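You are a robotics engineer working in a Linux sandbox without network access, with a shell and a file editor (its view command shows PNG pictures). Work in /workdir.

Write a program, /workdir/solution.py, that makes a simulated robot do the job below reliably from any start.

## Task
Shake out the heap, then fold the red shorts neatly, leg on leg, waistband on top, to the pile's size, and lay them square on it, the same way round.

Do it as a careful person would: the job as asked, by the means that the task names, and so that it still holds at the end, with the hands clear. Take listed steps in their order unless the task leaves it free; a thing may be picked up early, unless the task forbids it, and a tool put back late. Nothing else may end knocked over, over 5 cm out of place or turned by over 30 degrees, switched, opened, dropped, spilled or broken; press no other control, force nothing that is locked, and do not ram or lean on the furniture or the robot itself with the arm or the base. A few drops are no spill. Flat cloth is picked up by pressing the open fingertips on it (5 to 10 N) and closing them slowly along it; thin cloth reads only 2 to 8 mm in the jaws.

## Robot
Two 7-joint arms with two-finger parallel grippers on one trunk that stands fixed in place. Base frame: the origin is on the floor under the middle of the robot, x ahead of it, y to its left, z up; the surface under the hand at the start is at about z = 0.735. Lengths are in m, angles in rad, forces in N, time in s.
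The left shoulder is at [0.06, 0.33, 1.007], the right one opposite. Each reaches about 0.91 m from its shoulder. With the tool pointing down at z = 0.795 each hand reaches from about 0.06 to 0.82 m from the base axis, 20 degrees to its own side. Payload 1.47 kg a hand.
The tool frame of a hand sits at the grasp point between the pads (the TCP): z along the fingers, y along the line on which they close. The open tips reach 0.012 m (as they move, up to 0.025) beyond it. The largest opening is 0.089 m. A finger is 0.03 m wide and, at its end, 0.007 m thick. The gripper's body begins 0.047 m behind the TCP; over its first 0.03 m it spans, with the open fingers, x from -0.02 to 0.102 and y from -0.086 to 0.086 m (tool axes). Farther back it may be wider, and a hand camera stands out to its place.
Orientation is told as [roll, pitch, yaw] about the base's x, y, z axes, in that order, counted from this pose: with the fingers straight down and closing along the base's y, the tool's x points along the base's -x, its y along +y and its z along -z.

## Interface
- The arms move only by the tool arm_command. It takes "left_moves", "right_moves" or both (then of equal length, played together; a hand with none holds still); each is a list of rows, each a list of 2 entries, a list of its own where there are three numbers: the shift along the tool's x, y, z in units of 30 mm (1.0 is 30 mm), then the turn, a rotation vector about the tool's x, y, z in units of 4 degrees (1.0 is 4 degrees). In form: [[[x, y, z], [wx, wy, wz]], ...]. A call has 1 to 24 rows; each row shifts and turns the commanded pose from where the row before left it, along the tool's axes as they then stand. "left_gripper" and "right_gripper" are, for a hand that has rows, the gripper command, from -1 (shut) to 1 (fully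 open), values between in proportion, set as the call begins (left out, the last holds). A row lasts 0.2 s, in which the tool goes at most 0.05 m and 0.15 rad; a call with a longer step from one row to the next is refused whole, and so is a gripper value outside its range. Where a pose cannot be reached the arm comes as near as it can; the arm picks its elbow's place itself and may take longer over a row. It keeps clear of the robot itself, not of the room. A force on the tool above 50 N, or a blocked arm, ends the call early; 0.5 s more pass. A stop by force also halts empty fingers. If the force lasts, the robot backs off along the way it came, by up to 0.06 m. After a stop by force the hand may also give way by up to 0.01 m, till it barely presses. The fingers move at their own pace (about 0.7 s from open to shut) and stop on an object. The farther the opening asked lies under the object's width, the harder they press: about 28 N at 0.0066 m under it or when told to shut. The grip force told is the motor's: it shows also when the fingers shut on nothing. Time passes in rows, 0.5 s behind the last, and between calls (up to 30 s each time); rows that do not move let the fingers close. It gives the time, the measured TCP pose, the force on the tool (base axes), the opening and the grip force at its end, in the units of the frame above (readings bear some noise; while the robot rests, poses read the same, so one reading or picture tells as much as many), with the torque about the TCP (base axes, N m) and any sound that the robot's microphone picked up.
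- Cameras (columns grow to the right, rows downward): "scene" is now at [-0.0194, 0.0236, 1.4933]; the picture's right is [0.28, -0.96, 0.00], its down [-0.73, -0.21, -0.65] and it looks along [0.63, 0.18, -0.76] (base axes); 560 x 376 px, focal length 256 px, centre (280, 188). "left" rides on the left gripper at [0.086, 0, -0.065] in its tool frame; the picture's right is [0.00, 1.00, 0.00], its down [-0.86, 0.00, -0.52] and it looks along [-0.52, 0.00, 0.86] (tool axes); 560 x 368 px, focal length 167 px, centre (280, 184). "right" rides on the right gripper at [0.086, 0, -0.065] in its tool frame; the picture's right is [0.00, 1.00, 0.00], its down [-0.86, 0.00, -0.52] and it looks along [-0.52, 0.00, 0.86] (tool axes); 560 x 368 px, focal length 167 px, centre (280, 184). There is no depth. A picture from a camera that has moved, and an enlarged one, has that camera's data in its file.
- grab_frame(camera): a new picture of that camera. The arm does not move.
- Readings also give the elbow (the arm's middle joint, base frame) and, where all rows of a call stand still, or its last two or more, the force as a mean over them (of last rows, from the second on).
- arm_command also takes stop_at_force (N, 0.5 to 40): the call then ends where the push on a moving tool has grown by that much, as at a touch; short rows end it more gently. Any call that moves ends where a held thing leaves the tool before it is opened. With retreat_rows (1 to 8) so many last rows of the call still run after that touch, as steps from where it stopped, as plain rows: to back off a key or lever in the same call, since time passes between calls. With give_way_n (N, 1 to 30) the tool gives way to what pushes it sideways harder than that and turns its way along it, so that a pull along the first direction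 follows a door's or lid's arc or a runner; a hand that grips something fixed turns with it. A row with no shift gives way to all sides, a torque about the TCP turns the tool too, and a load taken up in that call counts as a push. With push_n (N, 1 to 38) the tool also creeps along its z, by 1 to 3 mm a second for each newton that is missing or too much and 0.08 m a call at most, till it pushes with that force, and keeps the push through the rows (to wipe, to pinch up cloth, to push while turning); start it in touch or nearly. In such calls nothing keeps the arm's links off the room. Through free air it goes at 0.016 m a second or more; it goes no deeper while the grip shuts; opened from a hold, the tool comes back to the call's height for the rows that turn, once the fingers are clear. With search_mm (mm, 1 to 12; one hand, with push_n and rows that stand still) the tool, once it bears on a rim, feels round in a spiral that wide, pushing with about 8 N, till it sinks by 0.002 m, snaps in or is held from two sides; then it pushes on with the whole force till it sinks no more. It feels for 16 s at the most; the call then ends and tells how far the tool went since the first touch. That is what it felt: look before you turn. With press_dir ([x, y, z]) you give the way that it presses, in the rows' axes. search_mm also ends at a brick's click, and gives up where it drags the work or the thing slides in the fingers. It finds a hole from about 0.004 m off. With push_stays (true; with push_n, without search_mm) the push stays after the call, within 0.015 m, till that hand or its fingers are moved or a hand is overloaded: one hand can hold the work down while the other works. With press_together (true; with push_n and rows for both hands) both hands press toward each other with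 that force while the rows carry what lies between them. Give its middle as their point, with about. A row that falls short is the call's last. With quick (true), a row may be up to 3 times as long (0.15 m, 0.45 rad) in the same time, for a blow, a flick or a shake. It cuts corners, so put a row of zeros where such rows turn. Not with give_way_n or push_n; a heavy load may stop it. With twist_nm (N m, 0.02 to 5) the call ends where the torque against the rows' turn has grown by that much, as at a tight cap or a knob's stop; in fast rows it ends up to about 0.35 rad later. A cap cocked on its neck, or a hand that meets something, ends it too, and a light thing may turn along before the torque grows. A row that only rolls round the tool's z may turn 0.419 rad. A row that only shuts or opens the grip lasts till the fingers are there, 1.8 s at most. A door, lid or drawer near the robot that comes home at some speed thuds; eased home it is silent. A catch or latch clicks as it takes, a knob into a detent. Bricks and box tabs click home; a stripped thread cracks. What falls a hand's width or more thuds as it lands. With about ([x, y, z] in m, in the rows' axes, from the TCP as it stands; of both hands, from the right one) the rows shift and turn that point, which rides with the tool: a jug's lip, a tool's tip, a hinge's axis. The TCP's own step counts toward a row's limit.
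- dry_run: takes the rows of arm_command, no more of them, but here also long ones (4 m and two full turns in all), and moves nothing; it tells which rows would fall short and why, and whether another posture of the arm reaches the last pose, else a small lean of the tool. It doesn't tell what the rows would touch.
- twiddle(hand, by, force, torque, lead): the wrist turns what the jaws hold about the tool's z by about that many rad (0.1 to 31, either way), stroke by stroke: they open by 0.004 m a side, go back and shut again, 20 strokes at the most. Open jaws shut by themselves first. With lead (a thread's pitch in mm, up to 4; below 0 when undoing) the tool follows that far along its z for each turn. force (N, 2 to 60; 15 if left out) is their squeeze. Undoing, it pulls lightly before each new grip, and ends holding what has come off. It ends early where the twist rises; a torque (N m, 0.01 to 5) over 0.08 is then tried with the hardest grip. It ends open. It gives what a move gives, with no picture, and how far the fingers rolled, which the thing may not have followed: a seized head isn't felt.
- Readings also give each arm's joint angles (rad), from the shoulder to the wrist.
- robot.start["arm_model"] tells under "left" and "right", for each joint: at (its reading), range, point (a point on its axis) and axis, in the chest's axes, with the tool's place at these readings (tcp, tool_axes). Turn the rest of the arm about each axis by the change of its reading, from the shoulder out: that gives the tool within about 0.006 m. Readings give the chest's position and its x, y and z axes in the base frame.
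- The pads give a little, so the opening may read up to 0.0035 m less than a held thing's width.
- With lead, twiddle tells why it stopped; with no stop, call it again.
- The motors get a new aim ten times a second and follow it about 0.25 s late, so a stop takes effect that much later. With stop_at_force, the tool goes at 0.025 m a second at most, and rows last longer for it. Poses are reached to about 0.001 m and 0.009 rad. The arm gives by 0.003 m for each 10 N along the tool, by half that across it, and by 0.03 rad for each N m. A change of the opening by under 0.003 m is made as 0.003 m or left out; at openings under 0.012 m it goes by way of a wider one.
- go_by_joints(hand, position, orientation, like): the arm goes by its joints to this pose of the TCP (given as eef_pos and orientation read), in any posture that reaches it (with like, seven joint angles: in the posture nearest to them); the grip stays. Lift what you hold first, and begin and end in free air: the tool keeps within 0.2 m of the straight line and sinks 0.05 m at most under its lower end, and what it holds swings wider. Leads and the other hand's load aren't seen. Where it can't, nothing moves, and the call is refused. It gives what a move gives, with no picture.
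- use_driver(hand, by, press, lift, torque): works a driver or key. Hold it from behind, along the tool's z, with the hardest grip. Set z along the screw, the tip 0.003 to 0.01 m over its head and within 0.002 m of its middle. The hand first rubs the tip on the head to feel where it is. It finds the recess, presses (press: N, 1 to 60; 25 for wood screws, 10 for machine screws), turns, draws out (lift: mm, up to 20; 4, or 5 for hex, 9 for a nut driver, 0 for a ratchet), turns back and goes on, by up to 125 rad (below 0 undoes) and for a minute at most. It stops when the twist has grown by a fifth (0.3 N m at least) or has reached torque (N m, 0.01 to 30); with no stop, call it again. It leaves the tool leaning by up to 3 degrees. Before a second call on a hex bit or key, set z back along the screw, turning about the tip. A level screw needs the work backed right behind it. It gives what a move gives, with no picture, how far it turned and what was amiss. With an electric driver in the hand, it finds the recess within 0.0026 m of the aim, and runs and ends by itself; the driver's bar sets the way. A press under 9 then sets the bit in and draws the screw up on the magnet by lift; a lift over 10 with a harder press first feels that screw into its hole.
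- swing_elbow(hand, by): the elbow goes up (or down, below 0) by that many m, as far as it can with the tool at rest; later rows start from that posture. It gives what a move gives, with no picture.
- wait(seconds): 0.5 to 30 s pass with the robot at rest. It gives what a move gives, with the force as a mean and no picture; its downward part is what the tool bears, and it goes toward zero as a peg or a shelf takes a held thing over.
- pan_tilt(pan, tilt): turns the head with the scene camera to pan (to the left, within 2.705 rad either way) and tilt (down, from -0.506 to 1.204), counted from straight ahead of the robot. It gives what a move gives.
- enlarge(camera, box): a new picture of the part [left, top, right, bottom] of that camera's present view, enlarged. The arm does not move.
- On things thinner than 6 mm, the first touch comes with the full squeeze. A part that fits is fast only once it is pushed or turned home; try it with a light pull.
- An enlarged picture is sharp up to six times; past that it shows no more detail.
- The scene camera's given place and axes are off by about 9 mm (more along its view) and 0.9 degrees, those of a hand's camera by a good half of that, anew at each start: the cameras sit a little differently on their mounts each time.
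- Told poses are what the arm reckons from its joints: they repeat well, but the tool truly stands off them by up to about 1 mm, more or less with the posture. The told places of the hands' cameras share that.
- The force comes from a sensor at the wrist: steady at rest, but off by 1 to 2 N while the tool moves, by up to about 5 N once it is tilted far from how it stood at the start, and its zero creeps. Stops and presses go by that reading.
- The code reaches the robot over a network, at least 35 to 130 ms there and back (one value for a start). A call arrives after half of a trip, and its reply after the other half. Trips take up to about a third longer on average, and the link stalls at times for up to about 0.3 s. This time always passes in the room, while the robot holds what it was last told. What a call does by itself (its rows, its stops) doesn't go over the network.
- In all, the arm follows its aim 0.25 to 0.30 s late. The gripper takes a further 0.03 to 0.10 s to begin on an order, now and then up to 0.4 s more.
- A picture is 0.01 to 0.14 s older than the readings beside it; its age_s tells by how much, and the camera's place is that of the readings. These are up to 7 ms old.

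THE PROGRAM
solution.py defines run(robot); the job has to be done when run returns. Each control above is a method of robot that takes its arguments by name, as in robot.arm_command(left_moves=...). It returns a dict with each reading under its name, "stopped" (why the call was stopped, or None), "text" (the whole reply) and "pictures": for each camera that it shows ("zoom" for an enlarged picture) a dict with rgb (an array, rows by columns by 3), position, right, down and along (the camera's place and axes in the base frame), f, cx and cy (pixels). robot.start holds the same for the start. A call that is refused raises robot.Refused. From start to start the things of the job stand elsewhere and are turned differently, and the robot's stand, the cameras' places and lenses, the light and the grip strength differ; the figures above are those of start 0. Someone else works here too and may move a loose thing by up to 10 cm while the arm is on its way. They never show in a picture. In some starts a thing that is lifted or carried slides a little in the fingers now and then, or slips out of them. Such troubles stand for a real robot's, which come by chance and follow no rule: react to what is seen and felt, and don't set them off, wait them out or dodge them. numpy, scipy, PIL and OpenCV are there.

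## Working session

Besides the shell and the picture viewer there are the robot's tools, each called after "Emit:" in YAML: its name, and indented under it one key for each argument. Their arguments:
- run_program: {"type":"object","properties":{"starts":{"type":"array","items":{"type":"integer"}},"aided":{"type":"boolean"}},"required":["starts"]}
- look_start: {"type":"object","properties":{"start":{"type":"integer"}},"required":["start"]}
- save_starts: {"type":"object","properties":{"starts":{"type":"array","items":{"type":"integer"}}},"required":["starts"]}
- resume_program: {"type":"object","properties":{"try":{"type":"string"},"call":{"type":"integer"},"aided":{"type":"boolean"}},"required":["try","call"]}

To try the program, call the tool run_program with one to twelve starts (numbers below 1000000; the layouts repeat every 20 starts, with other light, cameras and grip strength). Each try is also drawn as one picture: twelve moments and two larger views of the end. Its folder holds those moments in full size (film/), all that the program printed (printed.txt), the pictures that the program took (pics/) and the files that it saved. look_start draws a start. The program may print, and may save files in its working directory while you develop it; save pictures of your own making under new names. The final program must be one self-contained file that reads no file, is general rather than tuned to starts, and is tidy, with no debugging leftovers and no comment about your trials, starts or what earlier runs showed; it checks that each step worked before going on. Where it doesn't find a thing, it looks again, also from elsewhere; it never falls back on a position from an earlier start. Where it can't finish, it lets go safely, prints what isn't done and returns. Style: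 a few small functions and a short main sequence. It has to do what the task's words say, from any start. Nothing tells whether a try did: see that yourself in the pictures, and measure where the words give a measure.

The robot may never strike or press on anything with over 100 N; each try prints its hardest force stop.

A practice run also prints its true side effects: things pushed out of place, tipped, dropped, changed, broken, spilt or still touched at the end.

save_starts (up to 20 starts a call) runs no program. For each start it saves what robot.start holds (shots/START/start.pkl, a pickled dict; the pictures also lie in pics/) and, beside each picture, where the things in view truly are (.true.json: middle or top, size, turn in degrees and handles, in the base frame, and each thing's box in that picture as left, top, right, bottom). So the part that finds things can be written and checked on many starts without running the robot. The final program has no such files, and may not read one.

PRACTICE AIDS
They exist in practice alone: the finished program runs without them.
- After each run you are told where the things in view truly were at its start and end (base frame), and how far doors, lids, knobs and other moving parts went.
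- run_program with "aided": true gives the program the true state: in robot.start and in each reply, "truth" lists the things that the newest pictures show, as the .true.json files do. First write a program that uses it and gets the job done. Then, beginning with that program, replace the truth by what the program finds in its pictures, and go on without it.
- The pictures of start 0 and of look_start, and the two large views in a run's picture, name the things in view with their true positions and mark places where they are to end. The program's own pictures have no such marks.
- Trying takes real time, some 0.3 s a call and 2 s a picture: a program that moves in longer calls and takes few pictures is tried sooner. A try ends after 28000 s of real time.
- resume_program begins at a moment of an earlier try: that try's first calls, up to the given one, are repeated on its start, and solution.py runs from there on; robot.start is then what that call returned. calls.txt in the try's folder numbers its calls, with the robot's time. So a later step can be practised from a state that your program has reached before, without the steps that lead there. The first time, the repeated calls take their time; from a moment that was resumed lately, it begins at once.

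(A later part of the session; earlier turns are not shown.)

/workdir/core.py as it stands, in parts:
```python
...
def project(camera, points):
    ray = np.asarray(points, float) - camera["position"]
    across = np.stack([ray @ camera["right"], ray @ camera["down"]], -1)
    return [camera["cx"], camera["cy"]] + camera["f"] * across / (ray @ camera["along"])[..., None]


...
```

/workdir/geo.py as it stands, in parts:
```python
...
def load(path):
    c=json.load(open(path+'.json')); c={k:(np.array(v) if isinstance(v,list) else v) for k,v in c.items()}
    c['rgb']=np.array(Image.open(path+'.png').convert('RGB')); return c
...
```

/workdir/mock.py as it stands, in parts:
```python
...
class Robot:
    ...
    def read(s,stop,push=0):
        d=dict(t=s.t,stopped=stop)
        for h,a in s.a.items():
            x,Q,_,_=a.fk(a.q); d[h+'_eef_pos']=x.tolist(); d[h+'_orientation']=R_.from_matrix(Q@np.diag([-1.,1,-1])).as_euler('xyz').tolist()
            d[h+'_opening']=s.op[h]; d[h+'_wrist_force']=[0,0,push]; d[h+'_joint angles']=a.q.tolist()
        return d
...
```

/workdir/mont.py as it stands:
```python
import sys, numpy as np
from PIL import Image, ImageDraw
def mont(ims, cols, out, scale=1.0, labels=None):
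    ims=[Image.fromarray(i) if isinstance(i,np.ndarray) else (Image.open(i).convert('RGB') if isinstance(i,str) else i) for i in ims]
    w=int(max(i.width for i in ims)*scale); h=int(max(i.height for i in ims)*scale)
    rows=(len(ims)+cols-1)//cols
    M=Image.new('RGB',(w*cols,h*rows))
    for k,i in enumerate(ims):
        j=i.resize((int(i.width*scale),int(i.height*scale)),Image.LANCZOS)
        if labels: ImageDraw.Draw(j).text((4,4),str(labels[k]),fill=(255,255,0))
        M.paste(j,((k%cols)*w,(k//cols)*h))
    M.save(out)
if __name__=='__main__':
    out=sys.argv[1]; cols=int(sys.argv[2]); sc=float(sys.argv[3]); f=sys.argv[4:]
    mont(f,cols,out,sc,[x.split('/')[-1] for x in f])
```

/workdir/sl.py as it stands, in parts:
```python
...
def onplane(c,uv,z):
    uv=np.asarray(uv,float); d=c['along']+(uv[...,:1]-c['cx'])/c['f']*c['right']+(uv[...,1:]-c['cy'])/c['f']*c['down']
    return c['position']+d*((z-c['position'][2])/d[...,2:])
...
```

```bash
cd /workdir; cat > seq.py <<'E'
import sys,glob,re
for r in sorted(glob.glob(sys.argv[1]),key=lambda x:int(x.split('start')[-1].split('_')[0])):
    out=[]; t=0
    for l in open(r+'/log.txt'):
        m=re.search(r'\] t=([\d.]+)',l)
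        if m: t=float(m.group(1))
        if l.startswith('!!!'): out.append(f'!{t:.0f}:'+l[12:32].strip())
        m=re.match(r'#(\d+) \[(.*)/shorts\] enlarge',l) or re.match(r'#(\d+) \[(\w*)shorts\] enlarge',l)
        if m: out.append(f"{m.group(2).split('/')[-1][:6]}#{m.group(1)}@{t:.0f}")
    print(r[5:],' '.join(out))
E
mv seq.py sq.py; python3 sq.py 'runs/007*'; python3 sl.py 6 0.56 'runs/007_start*/look*spread.pkl'
```

```text
007_start0 grasp_#16@18 drag_o#22@36 drag_o#31@58 spread#41@80 drag_o#52@114 spread#62@138 drag_o#72@170 spread#82@194 double#96@220
007_start1 grasp_#16@20 drag_o#22@39 drag_o#31@64 spread#41@91 spread#52@116 spread#63@142 double#78@177 !220:the fingers missed t grasp_#103@236
007_start2 grasp_#16@19 drag_o#22@39 drag_o#31@66 spread#41@90 drag_o#51@122 spread#61@147 spread#72@179 double#86@211
007_start3 grasp_#16@17 drag_o#22@34 drag_o#31@55 spread#42@79 drag_o#52@112 spread#62@138 drag_o#73@166 drag_o#82@188 spread#92@214 drag_o#103@248
007_start4 grasp_#16@18 drag_o#22@40 drag_o#31@61 spread#41@84 drag_o#52@116 spread#62@139 drag_o#73@173 spread#83@196 spread#94@223
007_start5 grasp_#16@20 drag_o#22@42 drag_o#31@68 spread#41@95 drag_o#52@128 spread#62@151 spread#73@179 double#87@207 !225:an arm did not get t !227:an arm did not get t !229:an arm did not get t
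007_start6 grasp_#16@20 drag_o#22@36 drag_o#31@61 spread#41@85 drag_o#51@113 spread#61@138 spread#73@172 double#88@203
007_start7 grasp_#16@19 drag_o#22@40 drag_o#31@66 spread#42@91 spread#54@120 double#68@148 !199:the cloth slipped fr grasp_#95@217 drag_o#101@236
007_start10 grasp_#16@17 drag_o#22@36 drag_o#31@61 spread#41@84 drag_o#52@114 spread#62@141 drag_o#73@174 spread#83@200 spread#94@224
007_start11 grasp_#16@19 drag_o#22@40 drag_o#31@61 spread#41@88 double#55@115 folded#84@180 !200:an arm did not get t grasp_#100@222 drag_o#106@240
007_start12 grasp_#16@21 drag_o#22@40 drag_o#31@62 spread#41@86 spread#52@115 double#66@141 folded#95@200 !200:the shorts do not li grasp_#97@201 drag_o#107@226 drag_o#116@248
007_start13 grasp_#16@18 drag_o#22@36 drag_o#31@57 spread#41@83 spread#52@110 double#66@142 folded#95@208 !234:an arm did not get t !243:an arm did not get t
```

View /workdir/view/a.png

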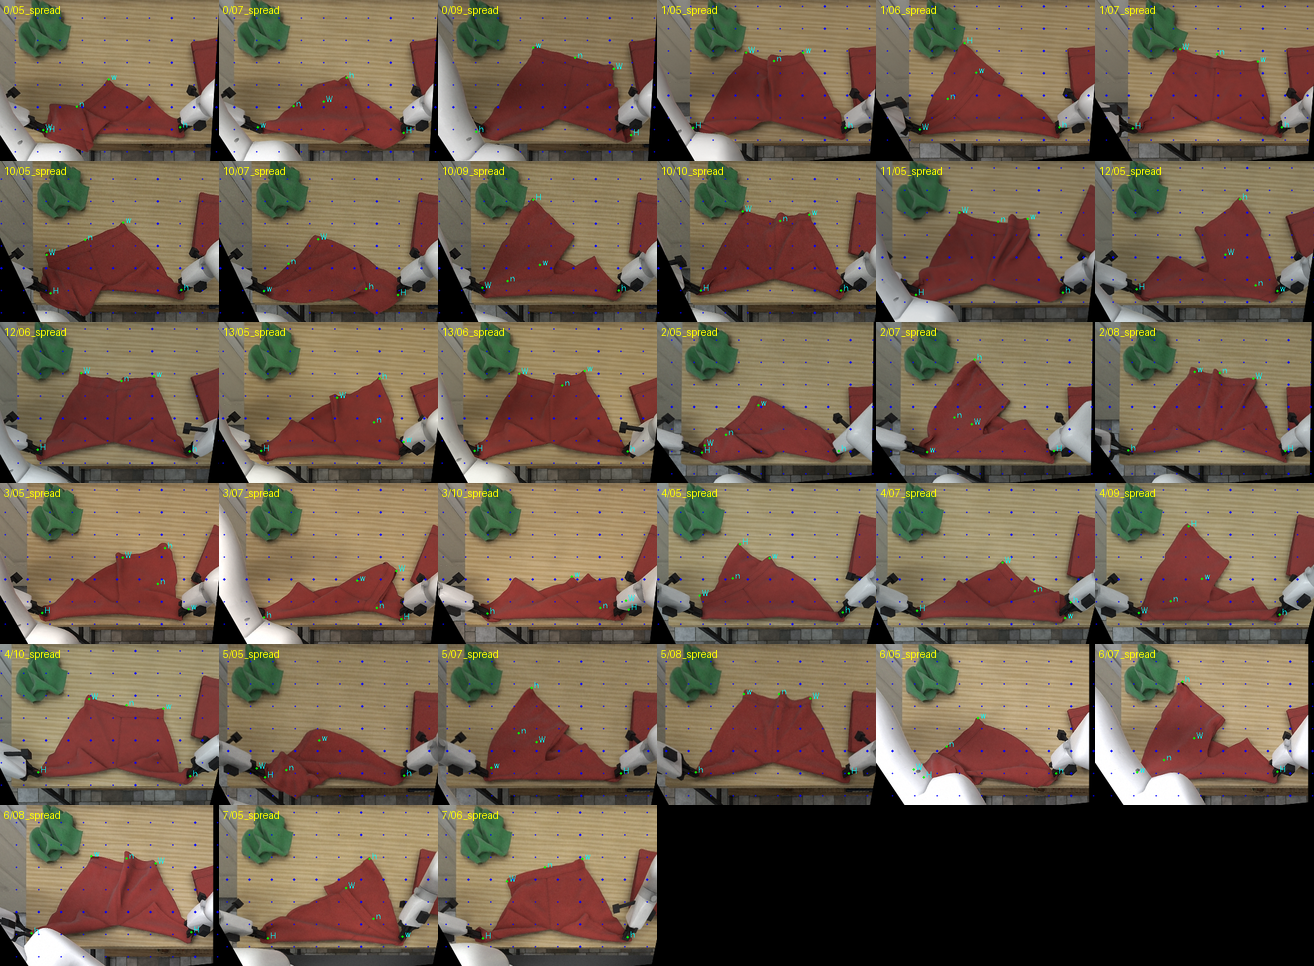

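```bash
cd /workdir; ls runs/007_start13/*.pkl | tr '\n' ' '; python3 sl.py 4 0.85 'runs/007_start13/look0[6-9]*.pkl' 'runs/007_start13/look[12]*.pkl'
```

```text
runs/007_start13/look01_pile.pkl runs/007_start13/look02_grasp_heap.pkl runs/007_start13/look03_drag_out.pkl runs/007_start13/look04_drag_out.pkl runs/007_start13/look05_spread.pkl runs/007_start13/look06_spread.pkl runs/007_start13/look07_x_double_corners_let_go.pkl runs/007_start13/look08_x_lay_corner_pinch.pkl runs/007_start13/look09_x_lay_corner_let_go.pkl runs/007_start13/look10_double_corners.pkl runs/007_start13/look11_x_lay_corner_pinch.pkl runs/007_start13/look12_x_lay_corner_let_go.pkl runs/007_start13/look13_x_double_corners_pinch.pkl runs/007_start13/look14_x_double_corners_pinch.pkl runs/007_start13/look15_x_lay_doubled_shake.pkl runs/007_start13/look16_x_lay_doubled_let_go.pkl runs/007_start13/look17_folded_piece.pkl runs/007_start13/look18_pile.pkl runs/007_start13/look19_x_fold_onto_pile_pinch.pkl runs/007_start13/look20_x_fold_onto_pile_stay.pkl 
```

View /workdir/view/a.png

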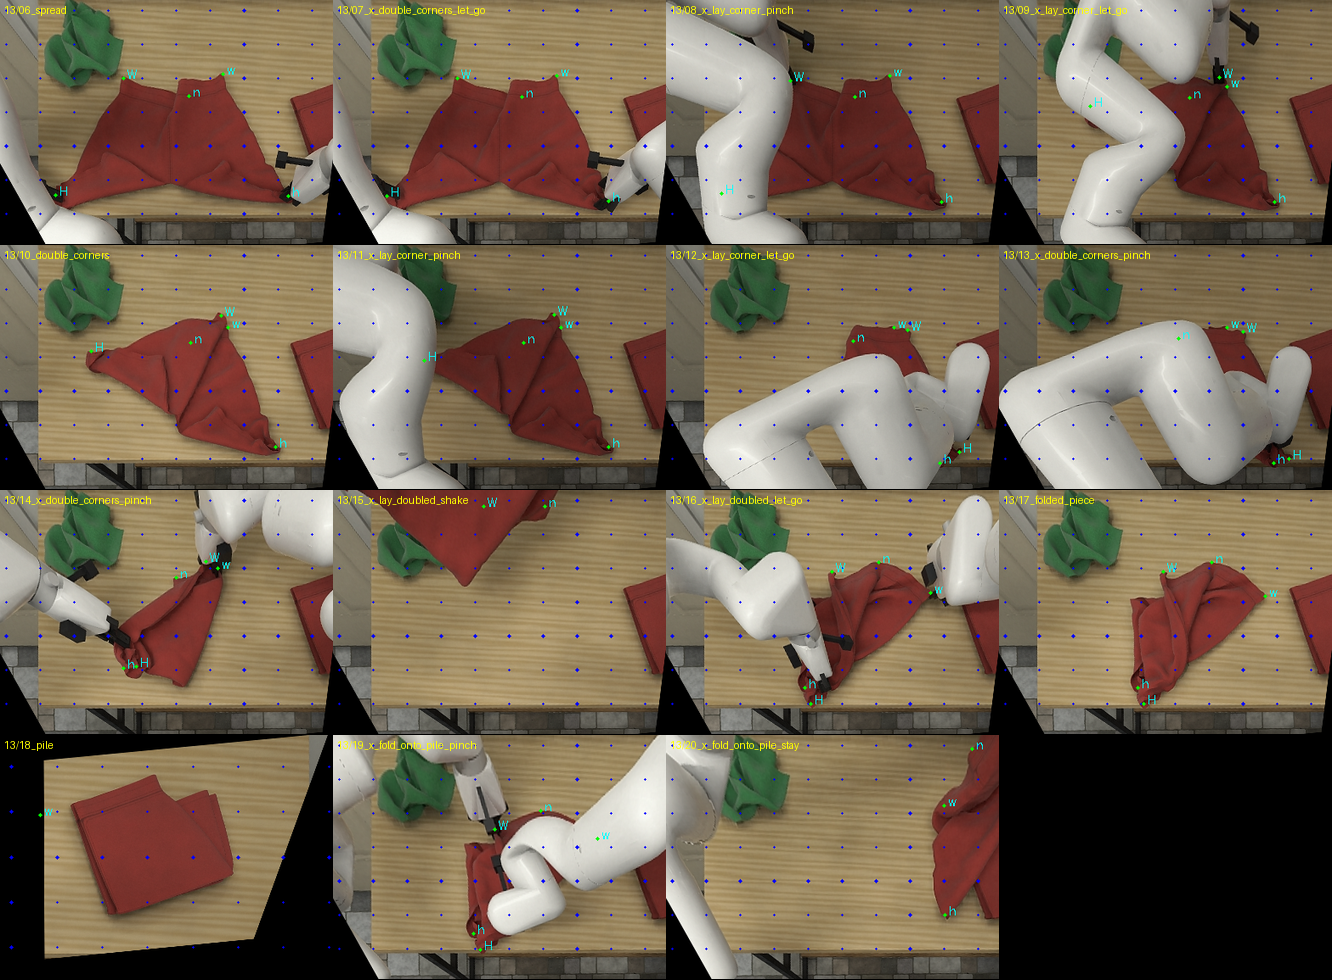

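```bash
cd /workdir; python3 sl.py 5 0.68 $(for s in 11 12 7 6 2 0 5; do ls runs/007_start$s/look*_double_corners.pkl; ls runs/007_start$s/look*x_double_corners_pinch.pkl | tail -1; ls runs/007_start$s/look*folded_piece.pkl; done 2>/dev/null); grep -h -B3 "SETBACK" runs/007_start{5,7,11,13,1}/log.txt | grep -v "^     truth\|^     pile" | cut -c1-420
```

```text
#93 [double_corners/lay_corner/move] t=225.1 w=2074 l:[0.402, -0.12, 0.828, 1.146, -0.0, -0.0] F=[0.7, 0.0, -0.2] op=0.0032 r:[0.331, -0.6, 1.02, 0.008, -0.0, -0.0] F=[-0.3, 0.3, -0.6] op=0.0575 
        q [3.1, -1.4, -1.6, 1.7, -1.4, 1.6, 2.8] [1.8, 0.4, -2.6, 2.2, 0.2, 1.3, -1.0]
!!! SETBACK an arm did not get through
--
        q [3.1, -1.4, -1.6, 1.7, -1.4, 1.6, 2.8] [1.8, 0.4, -2.6, 2.2, 0.2, 1.3, -1.0]
#95 [recover/move] t=227.2 w=2098 l:[0.405, -0.119, 0.904, 1.156, 0.001, -0.003] F=[0.3, -0.2, -0.5] op=0.0032 r:[0.33, -0.6, 1.02, -0.002, -0.0, -0.002] F=[-0.4, 0.4, -0.2] op=0.0575 
        q [3.1, -1.1, -1.6, 1.7, -1.1, 1.5, 2.7] [1.8, 0.4, -2.6, 2.2, 0.2, 1.3, -1.0]
!!! SETBACK an arm did not get through
--
        q [3.1, -1.1, -1.6, 1.7, -1.1, 1.5, 2.7] [1.8, 0.4, -2.6, 2.2, 0.2, 1.3, -1.0]
#97 [recover/move] t=229.2 w=2118 l:[0.406, -0.119, 0.926, 1.156, 0.001, -0.003] F=[0.0, 0.3, -0.7] op=0.0032 r:[0.33, -0.6, 1.02, -0.002, -0.0, -0.002] F=[-0.3, 0.1, -0.4] op=0.0575 
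        q [3.1, -1.0, -1.6, 1.6, -1.0, 1.5, 2.7] [1.8, 0.4, -2.6, 2.2, 0.2, 1.3, -1.0]
!!! SETBACK an arm did not get through
--
        q [0.4, -0.8, -0.1, 2.4, -0.1, 0.9, -0.7] [1.0, -0.1, -0.5, 2.1, -0.1, 0.5, 1.6]
#89 [lay_doubled/shake_taut/move] t=199.1 w=1963 l:[0.395, 0.291, 1.155, -1.103, 0.575, -0.169] F=[-0.7, -0.2, -1.7] op=0.0108 r:[0.62, -0.156, 1.05, -1.099, 0.543, 0.248] F=[-0.1, -0.2, 0.0] op=0.0 stopped in row 2 (right hand): the held thing left the tool; the commanded pose is now the measured one
        q [0.4, -1.0, -0.2, 2.4, -0.2, 1.0, -0.8] [0.9, -0.0, -0.6, 2.1, 0.1, 0.5, 1.3]
!!! SETBACK the cloth slipped from the fingers
--
#93 [fold_onto_pile/move] t=200.4 w=1871 l:[0.718, -0.098, 1.05, -2.014, 0.458, -0.477] F=[0.3, -1.0, -2.7] op=0.004 r:[0.623, -0.326, 1.058, 1.138, 0.688, 0.091] F=[0.4, 0.4, -0.1] op=0.004 
        q [3.1, -1.2, -1.6, 1.0, -1.3, 1.1, -1.0] [0.5, -0.2, -0.5, 2.2, 0.0, 0.4, -1.2]
!!! SETBACK an arm did not get through
--
#107 [fold_onto_pile/move] t=234.5 w=2241 l:[0.439, -0.23, 0.856, -1.216, 0.305, -0.486] F=[1.8, -4.4, -1.5] op=0.0048 r:[0.521, -0.452, 0.853, 1.932, 0.426, -0.024] F=[-2.1, 4.1, 0.7] op=0.0039 
        q [3.1, -1.5, -1.6, 1.8, -1.9, 1.1, 0.6] [-0.9, 0.0, 0.7, 2.5, 0.4, 0.2, -2.5]
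!!! SETBACK an arm did not get through
--
        q [3.1, -1.5, -1.6, 1.8, -1.9, 1.1, 0.6] [-1.5, -0.4, 0.6, 2.2, 0.2, 1.3, -1.0]
#110 [recover/move] t=242.8 w=2331 l:[0.44, -0.228, 0.965, -1.211, 0.304, -0.483] F=[0.4, 0.0, -1.2] op=0.0048 r:[0.329, -0.599, 1.022, -0.008, -0.007, 0.0] F=[0.2, 0.1, 0.0] op=0.0575 
        q [3.1, -1.1, -1.6, 1.7, -1.5, 1.0, 0.5] [-1.5, -0.4, 0.6, 2.2, 0.2, 1.3, -1.0]
!!! SETBACK an arm did not get through
--
        q [1.2, -1.6, -1.4, 2.7, -1.0, 1.3, 0.3] [0.9, 1.1, -0.5, 1.1, 0.5, 1.1, 0.2]
#96 [double_corners/pinch/stay] t=219.7 w=2020 l:[0.354, 0.275, 0.872, -0.422, -0.004, -0.495] F=[1.7, 0.0, -1.5] op=0.0104 r:[0.632, 0.048, 0.762, 0.184, 0.005, 0.003] F=[-0.6, 2.5, 7.4] op=0.0 
        q [1.2, -1.6, -1.4, 2.7, -1.0, 1.3, 0.3] [0.9, 1.1, -0.5, 1.1, 0.5, 1.1, 0.2]
!!! SETBACK the fingers missed the cloth
```

View /workdir/view/a.png

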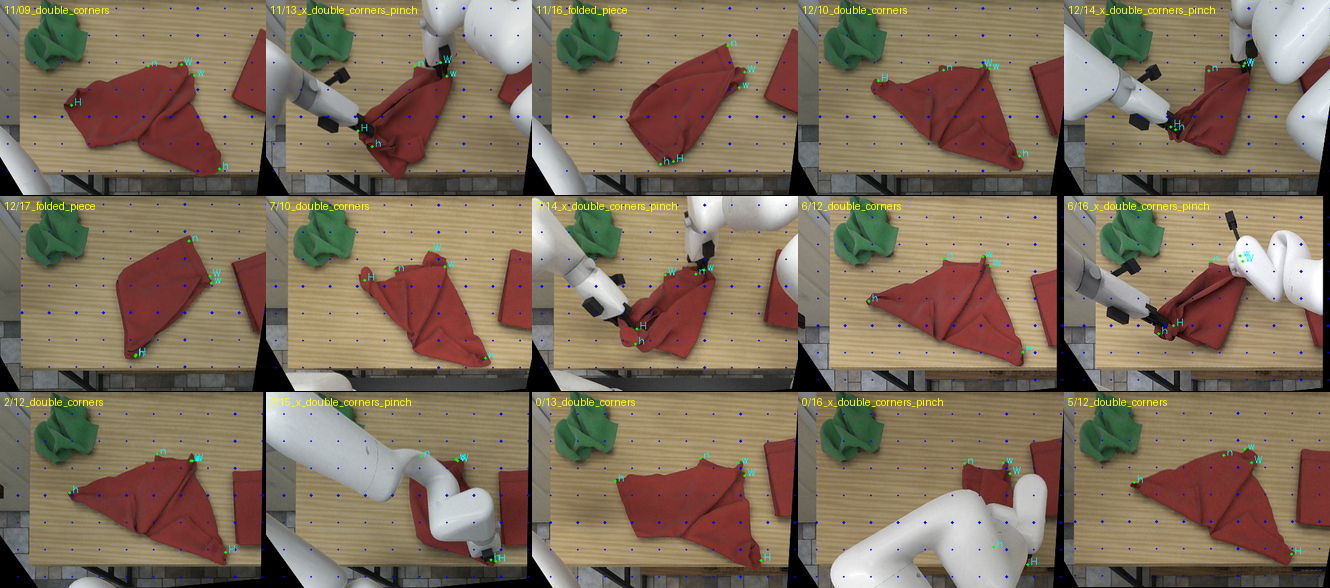

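```bash
cd /workdir; cat > big.py <<'E'
import pickle,sys,glob,geo,numpy as np,cv2
from mont import mont
from sl import onplane
ims=[];lab=[]
cols=int(sys.argv[1]); res=float(sys.argv[2]); half=float(sys.argv[3])
for f in [x for a in sys.argv[4:] for x in sorted(glob.glob(a))]:
    d=pickle.load(open(f,'rb')); t=[t for t in d['truth'] if 'football' in t['name']]
    if not t: continue
    t=t[0]; P=np.array(t['own_corners']+[t['neck']]); c=np.mean(t['corners'],0); z=0.742 if c[2]<0.76 else 0.775
    box=(c[0]-half,c[0]+half,c[1]-half,c[1]+half)
    o=geo.top(d['cam'],*box,res,z=z,grid=0.05); o=np.clip((o.astype(float)-15)*1.5,0,255).astype(np.uint8)
    for n,p in zip('HhwWn',P):
        q=onplane(d['cam'],geo.project(d['cam'],p),z); u=(int((box[3]-q[1])/res),int((box[1]-q[0])/res)); cv2.circle(o,u,2,(0,255,0),-1); cv2.putText(o,n,(u[0]+4,u[1]),0,0.5,(0,255,255),1)
    ims.append(o); lab.append(f[5:-4].replace('start','').replace('look','')+f" open {t['lies_open']} top {t['top_z']}")
mont(ims,cols,'view/a.png',1.0,lab)
E
python3 big.py 2 0.001 0.3 runs/007_start1[12]/look*folded_piece.pkl runs/007_start12/look06_spread.pkl runs/007_start12/look10*.pkl; grep -A1 "^#" runs/007_start12/log.txt | grep -v "^--" | awk '/lay_doubled|double_corners/{print; getline; print}' | grep -v enlarge | grep -A1 "^#" | grep "^#" | cut -c1-270 | tail -22
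```

```text
#56 [double_corners/park/move] t=122.7 w=1047 l:[0.34, 0.499, 0.776, 0.007, 0.002, -0.498] F=[0.3, 0.2, -0.5] op=0.0577 r:[0.332, -0.601, 1.02, 0.004, 0.002, 0.0] F=[0.2, 0.3, -0.2] op=0.0572 
#57 [double_corners/lay_corner/pinch/move] t=126.4 w=1057 l:[0.687, 0.314, 0.77, -0.061, 0.002, -0.002] F=[0.1, -0.1, -0.3] op=0.0489 r:[0.331, -0.6, 1.02, 0.006, 0.002, -0.002] F=[0.1, 0.3, 0.0] op=0.0572 
#62 [double_corners/lay_corner/move] t=134.9 w=1135 l:[0.673, -0.002, 0.765, -0.062, 0.0, 0.005] F=[0.0, 1.4, 5.7] op=0.0081 r:[0.331, -0.6, 1.02, 0.006, 0.002, -0.002] F=[0.2, 0.1, 0.1] op=0.0572 
#65 [double_corners/park/move] t=140.8 w=1167 l:[0.33, 0.601, 1.021, 0.002, -0.007, -0.002] F=[-0.1, -0.1, -0.4] op=0.058 r:[0.331, -0.6, 1.02, 0.006, 0.002, -0.002] F=[0.5, 0.1, -0.2] op=0.0572 
#67 [double_corners/lay_corner/pinch/move] t=144.7 w=1177 l:[0.599, 0.392, 0.77, -0.47, 0.001, 0.003] F=[-0.3, -0.2, 0.1] op=0.0489 r:[0.331, -0.6, 1.02, 0.006, 0.002, -0.002] F=[0.3, 0.1, -0.1] op=0.0572 
#72 [double_corners/lay_corner/move] t=155.0 w=1290 l:[0.329, -0.123, 0.783, -0.467, -0.017, -0.002] F=[-0.3, 0.8, 1.7] op=0.0075 r:[0.331, -0.6, 1.02, 0.006, 0.002, -0.002] F=[0.3, 0.2, 0.1] op=0.0572 
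#75 [double_corners/pinch/move] t=159.5 w=1326 l:[0.329, -0.12, 0.77, 0.358, -0.002, -0.001] F=[-0.2, 0.0, 0.4] op=0.0668 r:[0.331, -0.6, 1.02, 0.006, 0.002, -0.002] F=[0.2, 0.2, 0.0] op=0.0572 
#76 [double_corners/pinch/stay] t=161.3 w=1346 l:[0.329, -0.12, 0.762, 0.36, -0.002, 0.0] F=[-0.3, 0.9, 5.8] op=0.0676 r:[0.331, -0.6, 1.02, 0.006, 0.002, -0.002] F=[0.4, 0.2, 0.0] op=0.0572 
#77 [double_corners/pinch/stay] t=162.6 w=1362 l:[0.329, -0.12, 0.767, 0.361, -0.001, 0.009] F=[-1.2, 3.3, 8.5] op=0.0343 r:[0.331, -0.6, 1.02, 0.006, 0.002, -0.002] F=[0.2, 0.1, -0.1] op=0.0572 
#78 [double_corners/pinch/stay] t=164.3 w=1381 l:[0.33, -0.121, 0.769, 0.363, 0.004, 0.006] F=[0.4, 1.7, 6.4] op=0.0083 r:[0.331, -0.6, 1.02, 0.006, 0.002, -0.002] F=[0.3, 0.1, 0.0] op=0.0572 
#80 [double_corners/move] t=167.5 w=1421 l:[0.38, 0.237, 0.869, -0.239, -0.005, -0.503] F=[0.0, -0.8, -1.3] op=0.0081 r:[0.331, -0.6, 1.02, 0.006, 0.002, 0.0] F=[0.4, 0.2, -0.1] op=0.0572 
#81 [double_corners/pinch/move] t=172.5 w=1471 l:[0.381, 0.237, 0.869, -0.246, -0.002, -0.507] F=[0.2, -0.5, -1.4] op=0.0081 r:[0.659, 0.007, 0.771, 0.362, -0.0, -0.004] F=[0.1, 0.3, 0.5] op=0.0663 
#82 [double_corners/pinch/stay] t=174.3 w=1496 l:[0.381, 0.237, 0.869, -0.246, -0.002, -0.507] F=[0.3, -0.5, -1.5] op=0.0081 r:[0.659, 0.008, 0.762, 0.365, 0.001, 0.003] F=[-1.3, 0.8, 5.8] op=0.0671 
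#83 [double_corners/pinch/stay] t=175.6 w=1516 l:[0.381, 0.237, 0.869, -0.246, -0.002, -0.507] F=[0.9, -0.8, -1.6] op=0.0081 r:[0.658, 0.012, 0.766, 0.36, 0.001, 0.017] F=[-1.7, 4.1, 8.8] op=0.0343 
#84 [double_corners/pinch/stay] t=177.2 w=1550 l:[0.381, 0.237, 0.869, -0.246, -0.002, -0.507] F=[1.7, -1.6, -2.0] op=0.0081 r:[0.658, 0.011, 0.768, 0.365, -0.001, 0.013] F=[-2.9, 3.3, 8.0] op=0.0073 
#86 [lay_doubled/shake_taut/move] t=182.6 w=1620 l:[0.53, 0.267, 1.154, -1.1, 0.589, -0.084] F=[0.1, -0.7, -2.2] op=0.0081 r:[0.683, -0.04, 1.05, -1.1, 0.541, 0.237] F=[-1.4, 0.8, -0.5] op=0.006 
#87 [lay_doubled/shake_taut/move] t=184.3 w=1642 l:[0.523, 0.279, 1.154, -1.1, 0.59, -0.086] F=[1.3, -2.8, -3.1] op=0.0081 r:[0.689, -0.05, 1.05, -1.097, 0.542, 0.24] F=[-2.4, 2.9, 0.4] op=0.006 stopped in row 1 (left hand): the force on the tool changed by as much as w
#88 [lay_doubled/shake_taut/move] t=185.4 w=1654 l:[0.525, 0.271, 1.155, -1.102, 0.594, -0.067] F=[0.3, -0.9, -2.1] op=0.0081 r:[0.686, -0.046, 1.054, -1.106, 0.548, 0.244] F=[-1.6, 0.9, -0.4] op=0.006 
#89 [lay_doubled/shake_taut/shake] t=187.8 w=1687 l:[0.525, 0.271, 1.155, -1.102, 0.594, -0.067] F=[0.4, -0.7, -2.3] op=0.0081 r:[0.686, -0.046, 1.055, -1.107, 0.552, 0.243] F=[-1.3, 0.8, -0.5] op=0.006 
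#91 [lay_doubled/move] t=193.1 w=1771 l:[0.367, 0.189, 0.772, -1.099, -0.096, -0.038] F=[1.5, 0.5, 3.6] op=0.0075 r:[0.614, -0.079, 0.771, -1.1, 0.407, 0.193] F=[-0.2, 1.1, 1.1] op=0.006 
#92 [lay_doubled/let_go/stay] t=194.8 w=1794 l:[0.367, 0.188, 0.772, -1.097, -0.102, -0.041] F=[-0.8, -0.1, 1.0] op=0.0356 r:[0.614, -0.08, 0.77, -1.1, 0.407, 0.191] F=[-0.8, 0.4, 0.4] op=0.0351 
#94 [lay_doubled/park/move] t=199.9 w=1816 l:[0.329, 0.6, 1.018, -0.002, 0.007, 0.002] F=[-0.2, -0.1, -0.3] op=0.0577 r:[0.331, -0.598, 1.022, -0.002, 0.002, -0.002] F=[0.1, 0.5, -0.2] op=0.058 
```

View /workdir/view/a.png

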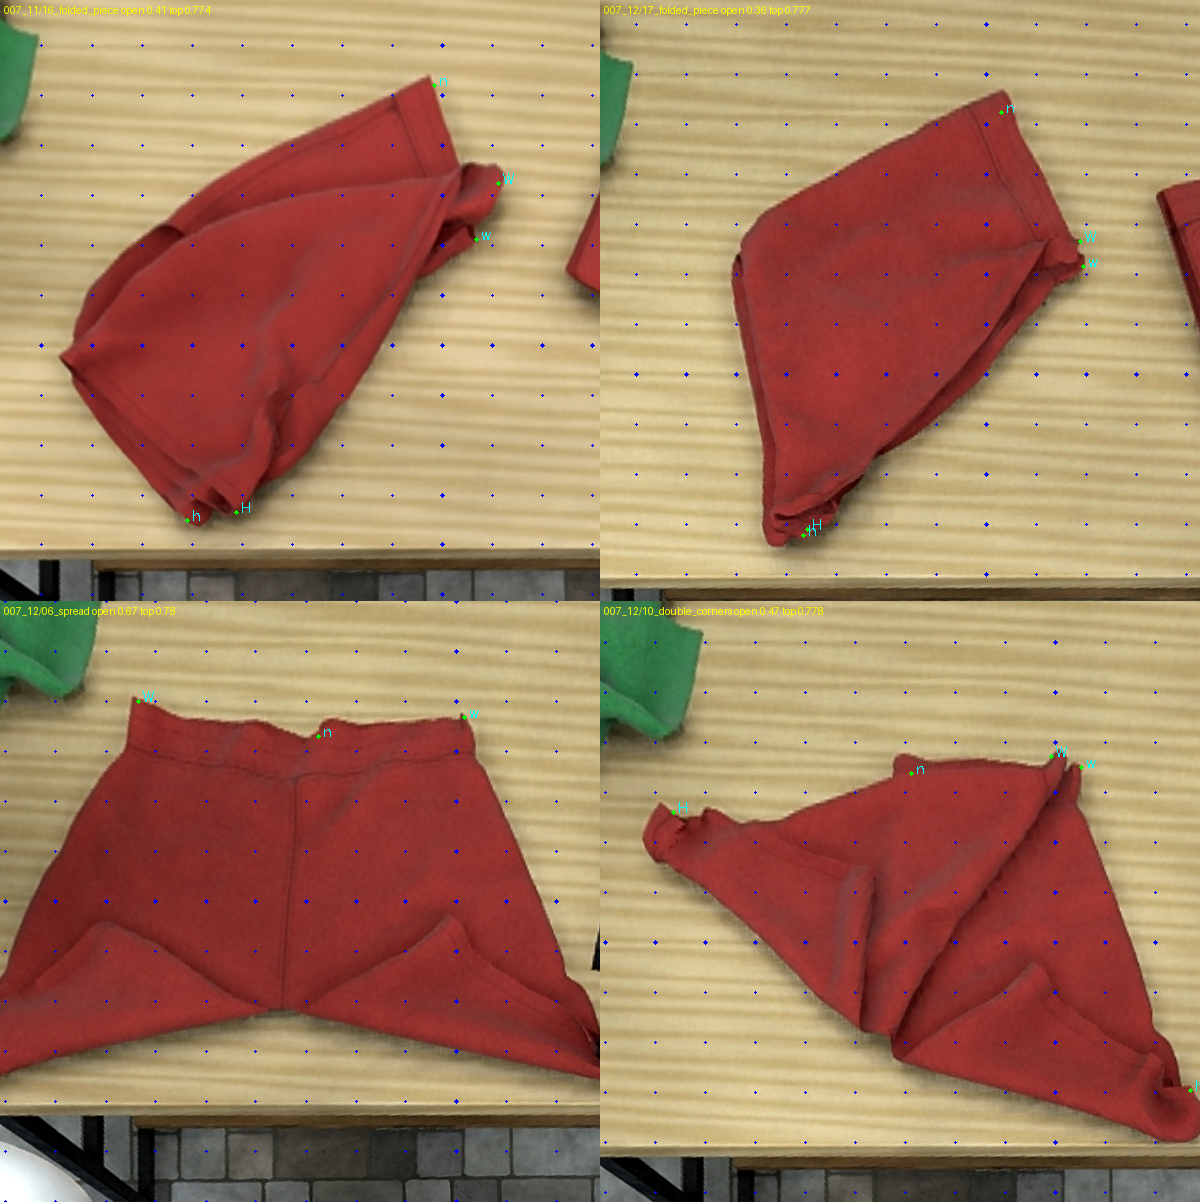

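```bash
cd /workdir; python3 - <<'E'
import glob,pickle,numpy as np,itertools
D={}
for f in glob.glob('runs/00[67]*/look*.pkl'):
    d=pickle.load(open(f,'rb')); t=[t for t in d['truth'] if 'football' in t['name']]
    if not t: continue
    P=dict(zip('HhwWn',np.array(t[0]['own_corners']+[t[0]['neck']])))
    held=sum(d['now'][h+'_opening']<0.02 for h in('left','right'))
    for a,b in itertools.combinations('HhwWn',2): D.setdefault(a+b,[]).append((np.linalg.norm(P[a]-P[b]),held))
for k,v in D.items():
    v=np.array(v); print(k,np.sort(v[:,0])[::-1][:8].round(3),np.sort(v[v[:,1]<2,0])[::-1][:4].round(3))
E
python3 big.py 2 0.001 0.3 runs/007_start12/look05_spread.pkl runs/007_start10/look09_spread.pkl runs/007_start4/look10_spread.pkl runs/007_start0/look13_double_corners.pkl
```

```text
Hh [0.68  0.674 0.674 0.666 0.663 0.661 0.658 0.657] [0.651 0.648 0.646 0.645]
Hw [0.651 0.649 0.642 0.639 0.634 0.631 0.63  0.629] [0.639 0.63  0.629 0.628]
HW [0.461 0.459 0.451 0.445 0.439 0.434 0.433 0.433] [0.445 0.434 0.433 0.429]
Hn [0.539 0.539 0.538 0.535 0.531 0.528 0.526 0.525] [0.539 0.535 0.526 0.517]
hw [0.475 0.468 0.466 0.464 0.463 0.459 0.459 0.459] [0.475 0.468 0.466 0.464]
hW [0.662 0.66  0.657 0.641 0.635 0.635 0.63  0.629] [0.662 0.66  0.63  0.629]
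hn [0.563 0.552 0.55  0.547 0.544 0.534 0.533 0.528] [0.563 0.552 0.547 0.533]
wW [0.374 0.372 0.371 0.37  0.37  0.369 0.368 0.368] [0.369 0.359 0.352 0.352]
wn [0.199 0.199 0.198 0.198 0.195 0.194 0.193 0.191] [0.194 0.191 0.19  0.189]
Wn [0.198 0.197 0.196 0.196 0.194 0.194 0.194 0.194] [0.196 0.194 0.191 0.191]
```

View /workdir/view/a.png

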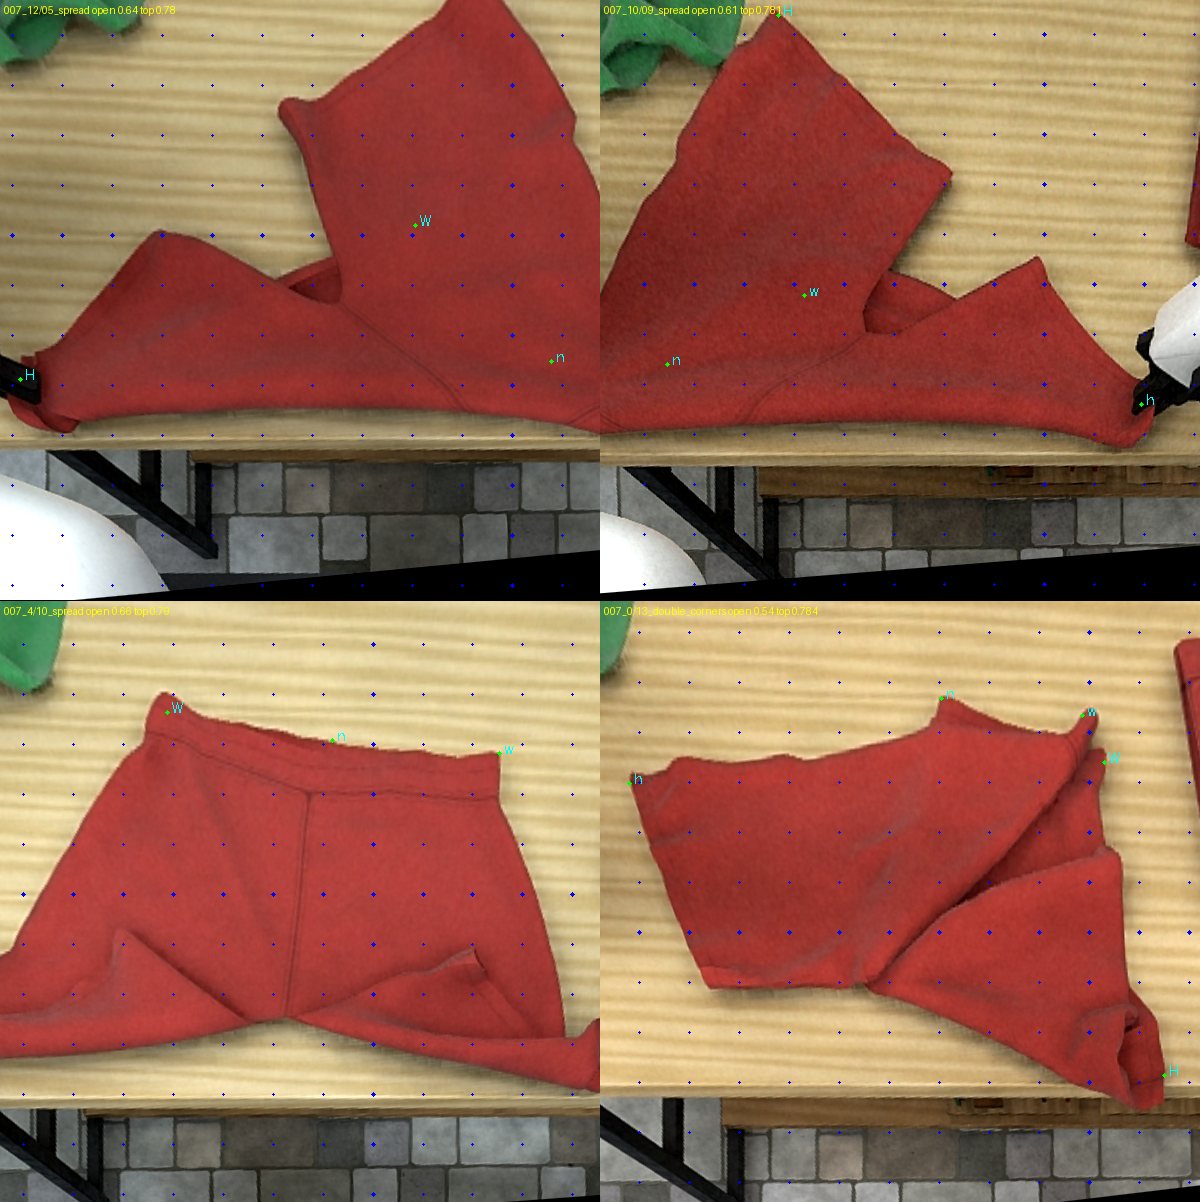

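```bash
cd /workdir; cat > qh.py <<'E'
import sys,re
L=open(sys.argv[1]+'/log.txt').read().split('\n'); hand=int(sys.argv[2]); last=None
for i,l in enumerate(L):
    if l.startswith('        q'):
        q=eval('['+l[10:].replace('] [','],[')+']')[hand]
        m=re.match(r'#(\d+) \[(.*?)\] t=([\d.]+).*?l:(\[.*?\]).*?r:(\[.*?\])',L[i-1])
        if last is None or max(abs(a-b) for a,b in zip(q,last))>0.25: print(m.group(1),m.group(2)[-26:],m.group(3),[round(x,2) for x in eval(m.group(4+hand))],q); last=q
E
python3 qh.py runs/007_start13 0 | head -48;  python3 qh.py runs/007_start13 1 | head -20
```

```text
1 _run_code/_scene/__init__ 1.1 [0.43, 0.17, 1.08, -3.14, 0.0, 0.0] [0.7, -0.3, -0.2, 2.0, -0.1, 1.4, -2.7]
3 ne/__init__/calibrate/move 6.8 [0.45, 0.41, 0.92, -1.18, 0.38, -0.77] [0.5, -0.1, -1.1, 2.4, 0.8, 1.1, -2.3]
7 ne/__init__/calibrate/move 9.8 [0.62, 0.2, 0.93, -1.09, 0.4, -0.8] [0.7, 0.3, -0.8, 2.1, 1.4, 1.0, -2.0]
10 ne/__init__/calibrate/move 12.1 [0.42, 0.1, 0.93, -1.1, 0.13, -0.67] [0.8, -0.3, -0.4, 2.6, 0.9, 0.6, -1.4]
13 _scene/__init__/park/move 17.5 [0.33, 0.6, 1.02, 0.0, -0.01, -0.01] [-0.1, -0.4, -0.6, 2.2, -0.2, 1.3, -0.6]
17 unfold/grasp_heap/move 21.7 [0.54, 0.06, 0.81, -0.52, 0.01, -0.0] [0.4, 0.4, 0.1, 1.9, -0.0, 0.8, 0.0]
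19 unfold/drag_out/move 27.9 [0.48, -0.08, 1.4, -0.0, 0.56, -0.66] [0.5, 0.0, 0.2, 1.1, 0.1, 1.1, 0.7]
21 unfold/drag_out/move 35.8 [0.48, 0.56, 0.79, 0.0, -0.0, -0.31] [-0.1, 0.5, -0.6, 2.0, 0.6, 1.0, -1.0]
24 unfold/pinch/move 40.9 [0.54, 0.13, 0.77, 0.41, -0.0, -0.0] [0.7, 0.5, -0.3, 2.0, 0.2, 0.7, 0.6]
28 unfold/drag_out/move 49.9 [0.48, -0.08, 1.4, 0.0, 0.55, -0.66] [0.8, 0.0, -0.1, 1.2, 0.1, 1.1, 0.7]
30 unfold/drag_out/move 57.1 [0.48, 0.56, 0.79, -0.0, 0.0, -0.3] [0.1, 0.6, -0.8, 2.0, 0.8, 1.1, -1.1]
36 old/spread/shake_taut/move 73.5 [0.56, 0.44, 1.23, -0.0, 0.88, -0.29] [0.4, -0.5, -0.6, 2.0, 0.3, 0.7, -0.4]
40 unfold/spread/move 83.4 [0.34, 0.52, 0.78, 0.01, 0.01, -0.5] [0.3, 0.4, -1.1, 2.4, 0.8, 1.1, -1.4]
47 old/spread/shake_taut/move 99.9 [0.56, 0.45, 1.23, 0.01, 0.88, -0.3] [0.5, -0.5, -0.7, 2.0, 0.3, 0.7, -0.4]
51 unfold/spread/move 110.5 [0.34, 0.54, 0.78, 0.01, 0.01, -0.49] [0.2, 0.5, -1.1, 2.3, 0.8, 1.2, -1.4]
57 ners/lay_corner/pinch/move 125.1 [0.69, 0.35, 0.77, -1.54, -0.0, 0.0] [0.5, 0.9, -0.7, 1.5, 0.7, 1.0, -1.9]
62 le_corners/lay_corner/move 135.7 [0.7, 0.07, 0.77, -1.53, -0.0, 0.0] [0.7, 1.1, -0.7, 1.0, 0.6, 1.2, -1.4]
65 double_corners/park/move 142.3 [0.33, 0.6, 1.02, 0.0, -0.01, -0.01] [0.5, -0.7, -1.0, 2.2, -0.6, 1.4, -0.3]
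67 ners/lay_corner/pinch/move 146.3 [0.58, 0.45, 0.77, 1.15, -0.0, 0.0] [0.6, 0.7, -0.9, 1.9, 0.7, 0.8, 0.4]
72 le_corners/lay_corner/move 156.3 [0.33, -0.1, 0.77, 1.15, -0.01, -0.01] [1.9, 0.7, -1.0, 2.0, 0.8, 0.8, 1.6]
75 double_corners/pinch/move 161.9 [0.33, -0.08, 0.76, 0.41, -0.01, 0.01] [1.8, 0.6, -0.8, 2.1, 0.7, 0.7, 0.9]
80 double_corners/move 170.4 [0.4, 0.31, 0.87, -0.18, -0.01, -0.49] [1.2, -0.9, -1.4, 2.6, -0.5, 0.9, 0.1]
86 ay_doubled/shake_taut/move 189.4 [0.53, 0.31, 1.16, -1.1, 0.6, -0.03] [1.3, -0.8, -0.8, 2.1, -0.9, 1.1, -0.4]
91 lay_doubled/move 201.4 [0.36, 0.25, 0.77, -1.09, -0.19, 0.07] [1.8, -0.6, -1.6, 2.6, -0.8, 0.9, -0.2]
94 lay_doubled/park/move 207.8 [0.33, 0.6, 1.01, -0.01, -0.01, -0.01] [0.7, -1.0, -1.1, 2.1, -0.8, 1.6, -0.1]
97 fold_onto_pile/pinch/move 213.6 [0.61, 0.27, 0.88, -2.64, -0.09, -0.03] [2.3, -1.2, -1.6, 1.6, -1.1, 1.6, -1.9]
103 fold_onto_pile/move 227.8 [0.61, -0.0, 1.05, -1.47, 0.48, -0.47] [2.4, -0.9, -1.5, 1.8, -1.2, 0.8, -0.3]
104 fold_onto_pile/move 229.6 [0.62, -0.16, 1.07, -1.22, 0.56, -0.55] [3.0, -0.9, -1.8, 1.4, -1.3, 0.8, 0.1]
107 fold_onto_pile/move 234.5 [0.44, -0.23, 0.86, -1.22, 0.3, -0.49] [3.1, -1.5, -1.6, 1.8, -1.9, 1.1, 0.6]
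110 recover/move 242.8 [0.44, -0.23, 0.96, -1.21, 0.3, -0.48] [3.1, -1.1, -1.6, 1.7, -1.5, 1.0, 0.5]
112 recover/move 249.3 [0.56, 0.1, 1.27, 0.0, 0.33, -0.13] [2.6, -0.6, -1.3, 1.1, -0.9, 1.8, 0.8]
113 recover/move 251.9 [0.56, 0.1, 0.88, -0.0, 0.0, 0.0] [2.5, -1.1, -1.6, 1.8, -1.1, 1.4, 1.1]
1 _run_code/_scene/__init__ 1.1 [0.4, -0.23, 1.09, 3.14, 0.0, 0.0] [1.3, -0.7, -0.7, 2.1, -0.4, 1.6, -2.4]
3 ne/__init__/calibrate/move 6.8 [0.42, -0.03, 0.94, 1.18, 0.23, 0.71] [1.7, -0.4, -1.0, 2.6, 0.5, 0.1, -1.1]
7 ne/__init__/calibrate/move 9.8 [0.6, -0.2, 0.91, 1.1, 0.4, 0.81] [1.9, -0.7, -1.8, 2.3, 0.3, 0.3, -1.5]
10 ne/__init__/calibrate/move 12.1 [0.42, -0.42, 0.91, 1.09, 0.41, 0.8] [0.8, -0.8, -1.4, 2.6, 0.1, 0.8, -1.7]
13 _scene/__init__/park/move 17.5 [0.33, -0.6, 1.02, -0.0, 0.01, -0.0] [0.1, -0.4, -0.7, 2.2, -0.3, 1.3, -0.5]
32 unfold/pinch/move 61.6 [0.54, -0.03, 0.77, -0.3, -0.0, -0.0] [0.5, 0.6, 0.0, 1.8, -0.0, 0.7, 0.9]
36 old/spread/shake_taut/move 73.5 [0.56, -0.13, 1.23, -0.3, 0.83, 0.81] [0.6, -0.4, -0.2, 2.2, 1.0, 0.4, -0.1]
40 unfold/spread/move 83.4 [0.34, -0.1, 0.78, -0.3, 0.0, 0.5] [0.8, 0.0, -0.2, 2.7, 1.3, 0.4, -0.4]
43 unfold/pinch/move 90.7 [0.66, 0.01, 0.77, 1.32, 0.0, -0.0] [0.6, 1.0, -0.2, 1.1, 0.2, 1.1, -0.9]
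47 old/spread/shake_taut/move 99.9 [0.56, -0.13, 1.23, 1.33, 0.84, 0.82] [0.6, -0.4, -0.3, 2.2, 0.9, 0.4, -1.7]
51 unfold/spread/move 110.5 [0.34, -0.12, 0.78, 1.32, 0.01, 0.5] [0.8, -0.0, -0.3, 2.7, 1.3, 0.4, -2.0]
56 double_corners/park/move 119.9 [0.33, -0.6, 1.02, 0.0, 0.0, 0.0] [-0.1, -0.4, -0.6, 2.2, -0.2, 1.3, -0.6]
81 double_corners/pinch/move 176.0 [0.68, 0.07, 0.77, 0.41, 0.18, 0.08] [0.5, 1.1, 0.1, 1.0, -0.1, 0.9, 0.2]
86 ay_doubled/shake_taut/move 189.4 [0.69, -0.0, 1.05, -1.1, 0.53, 0.27] [0.7, 0.4, -0.2, 1.5, 0.1, 0.6, 1.5]
91 lay_doubled/move 201.4 [0.63, -0.07, 0.77, -1.1, 0.41, 0.19] [0.5, 0.6, -0.1, 2.0, 0.3, 0.1, 1.3]
94 lay_doubled/park/move 207.8 [0.33, -0.6, 1.02, 0.0, 0.0, 0.0] [0.2, -0.5, -0.8, 2.2, -0.4, 1.3, -0.4]
97 fold_onto_pile/pinch/move 213.6 [0.4, 0.12, 0.88, 0.24, 0.53, 0.14] [0.5, 0.3, 0.5, 2.1, -1.0, 0.6, 1.5]
98 fold_onto_pile/pinch/move 216.0 [0.4, 0.18, 0.78, 0.26, 0.58, 0.16] [0.8, 0.6, 0.3, 1.9, -1.4, 0.6, 1.9]
103 fold_onto_pile/move 227.8 [0.63, -0.23, 1.05, 1.67, 0.57, 0.24] [-0.6, -0.1, 0.8, 2.1, 0.4, 0.5, -1.8]
104 fold_onto_pile/move 229.6 [0.71, -0.38, 1.07, 1.94, 0.66, 0.05] [-0.7, 0.2, 0.6, 1.8, -0.0, 0.5, -2.0]
```

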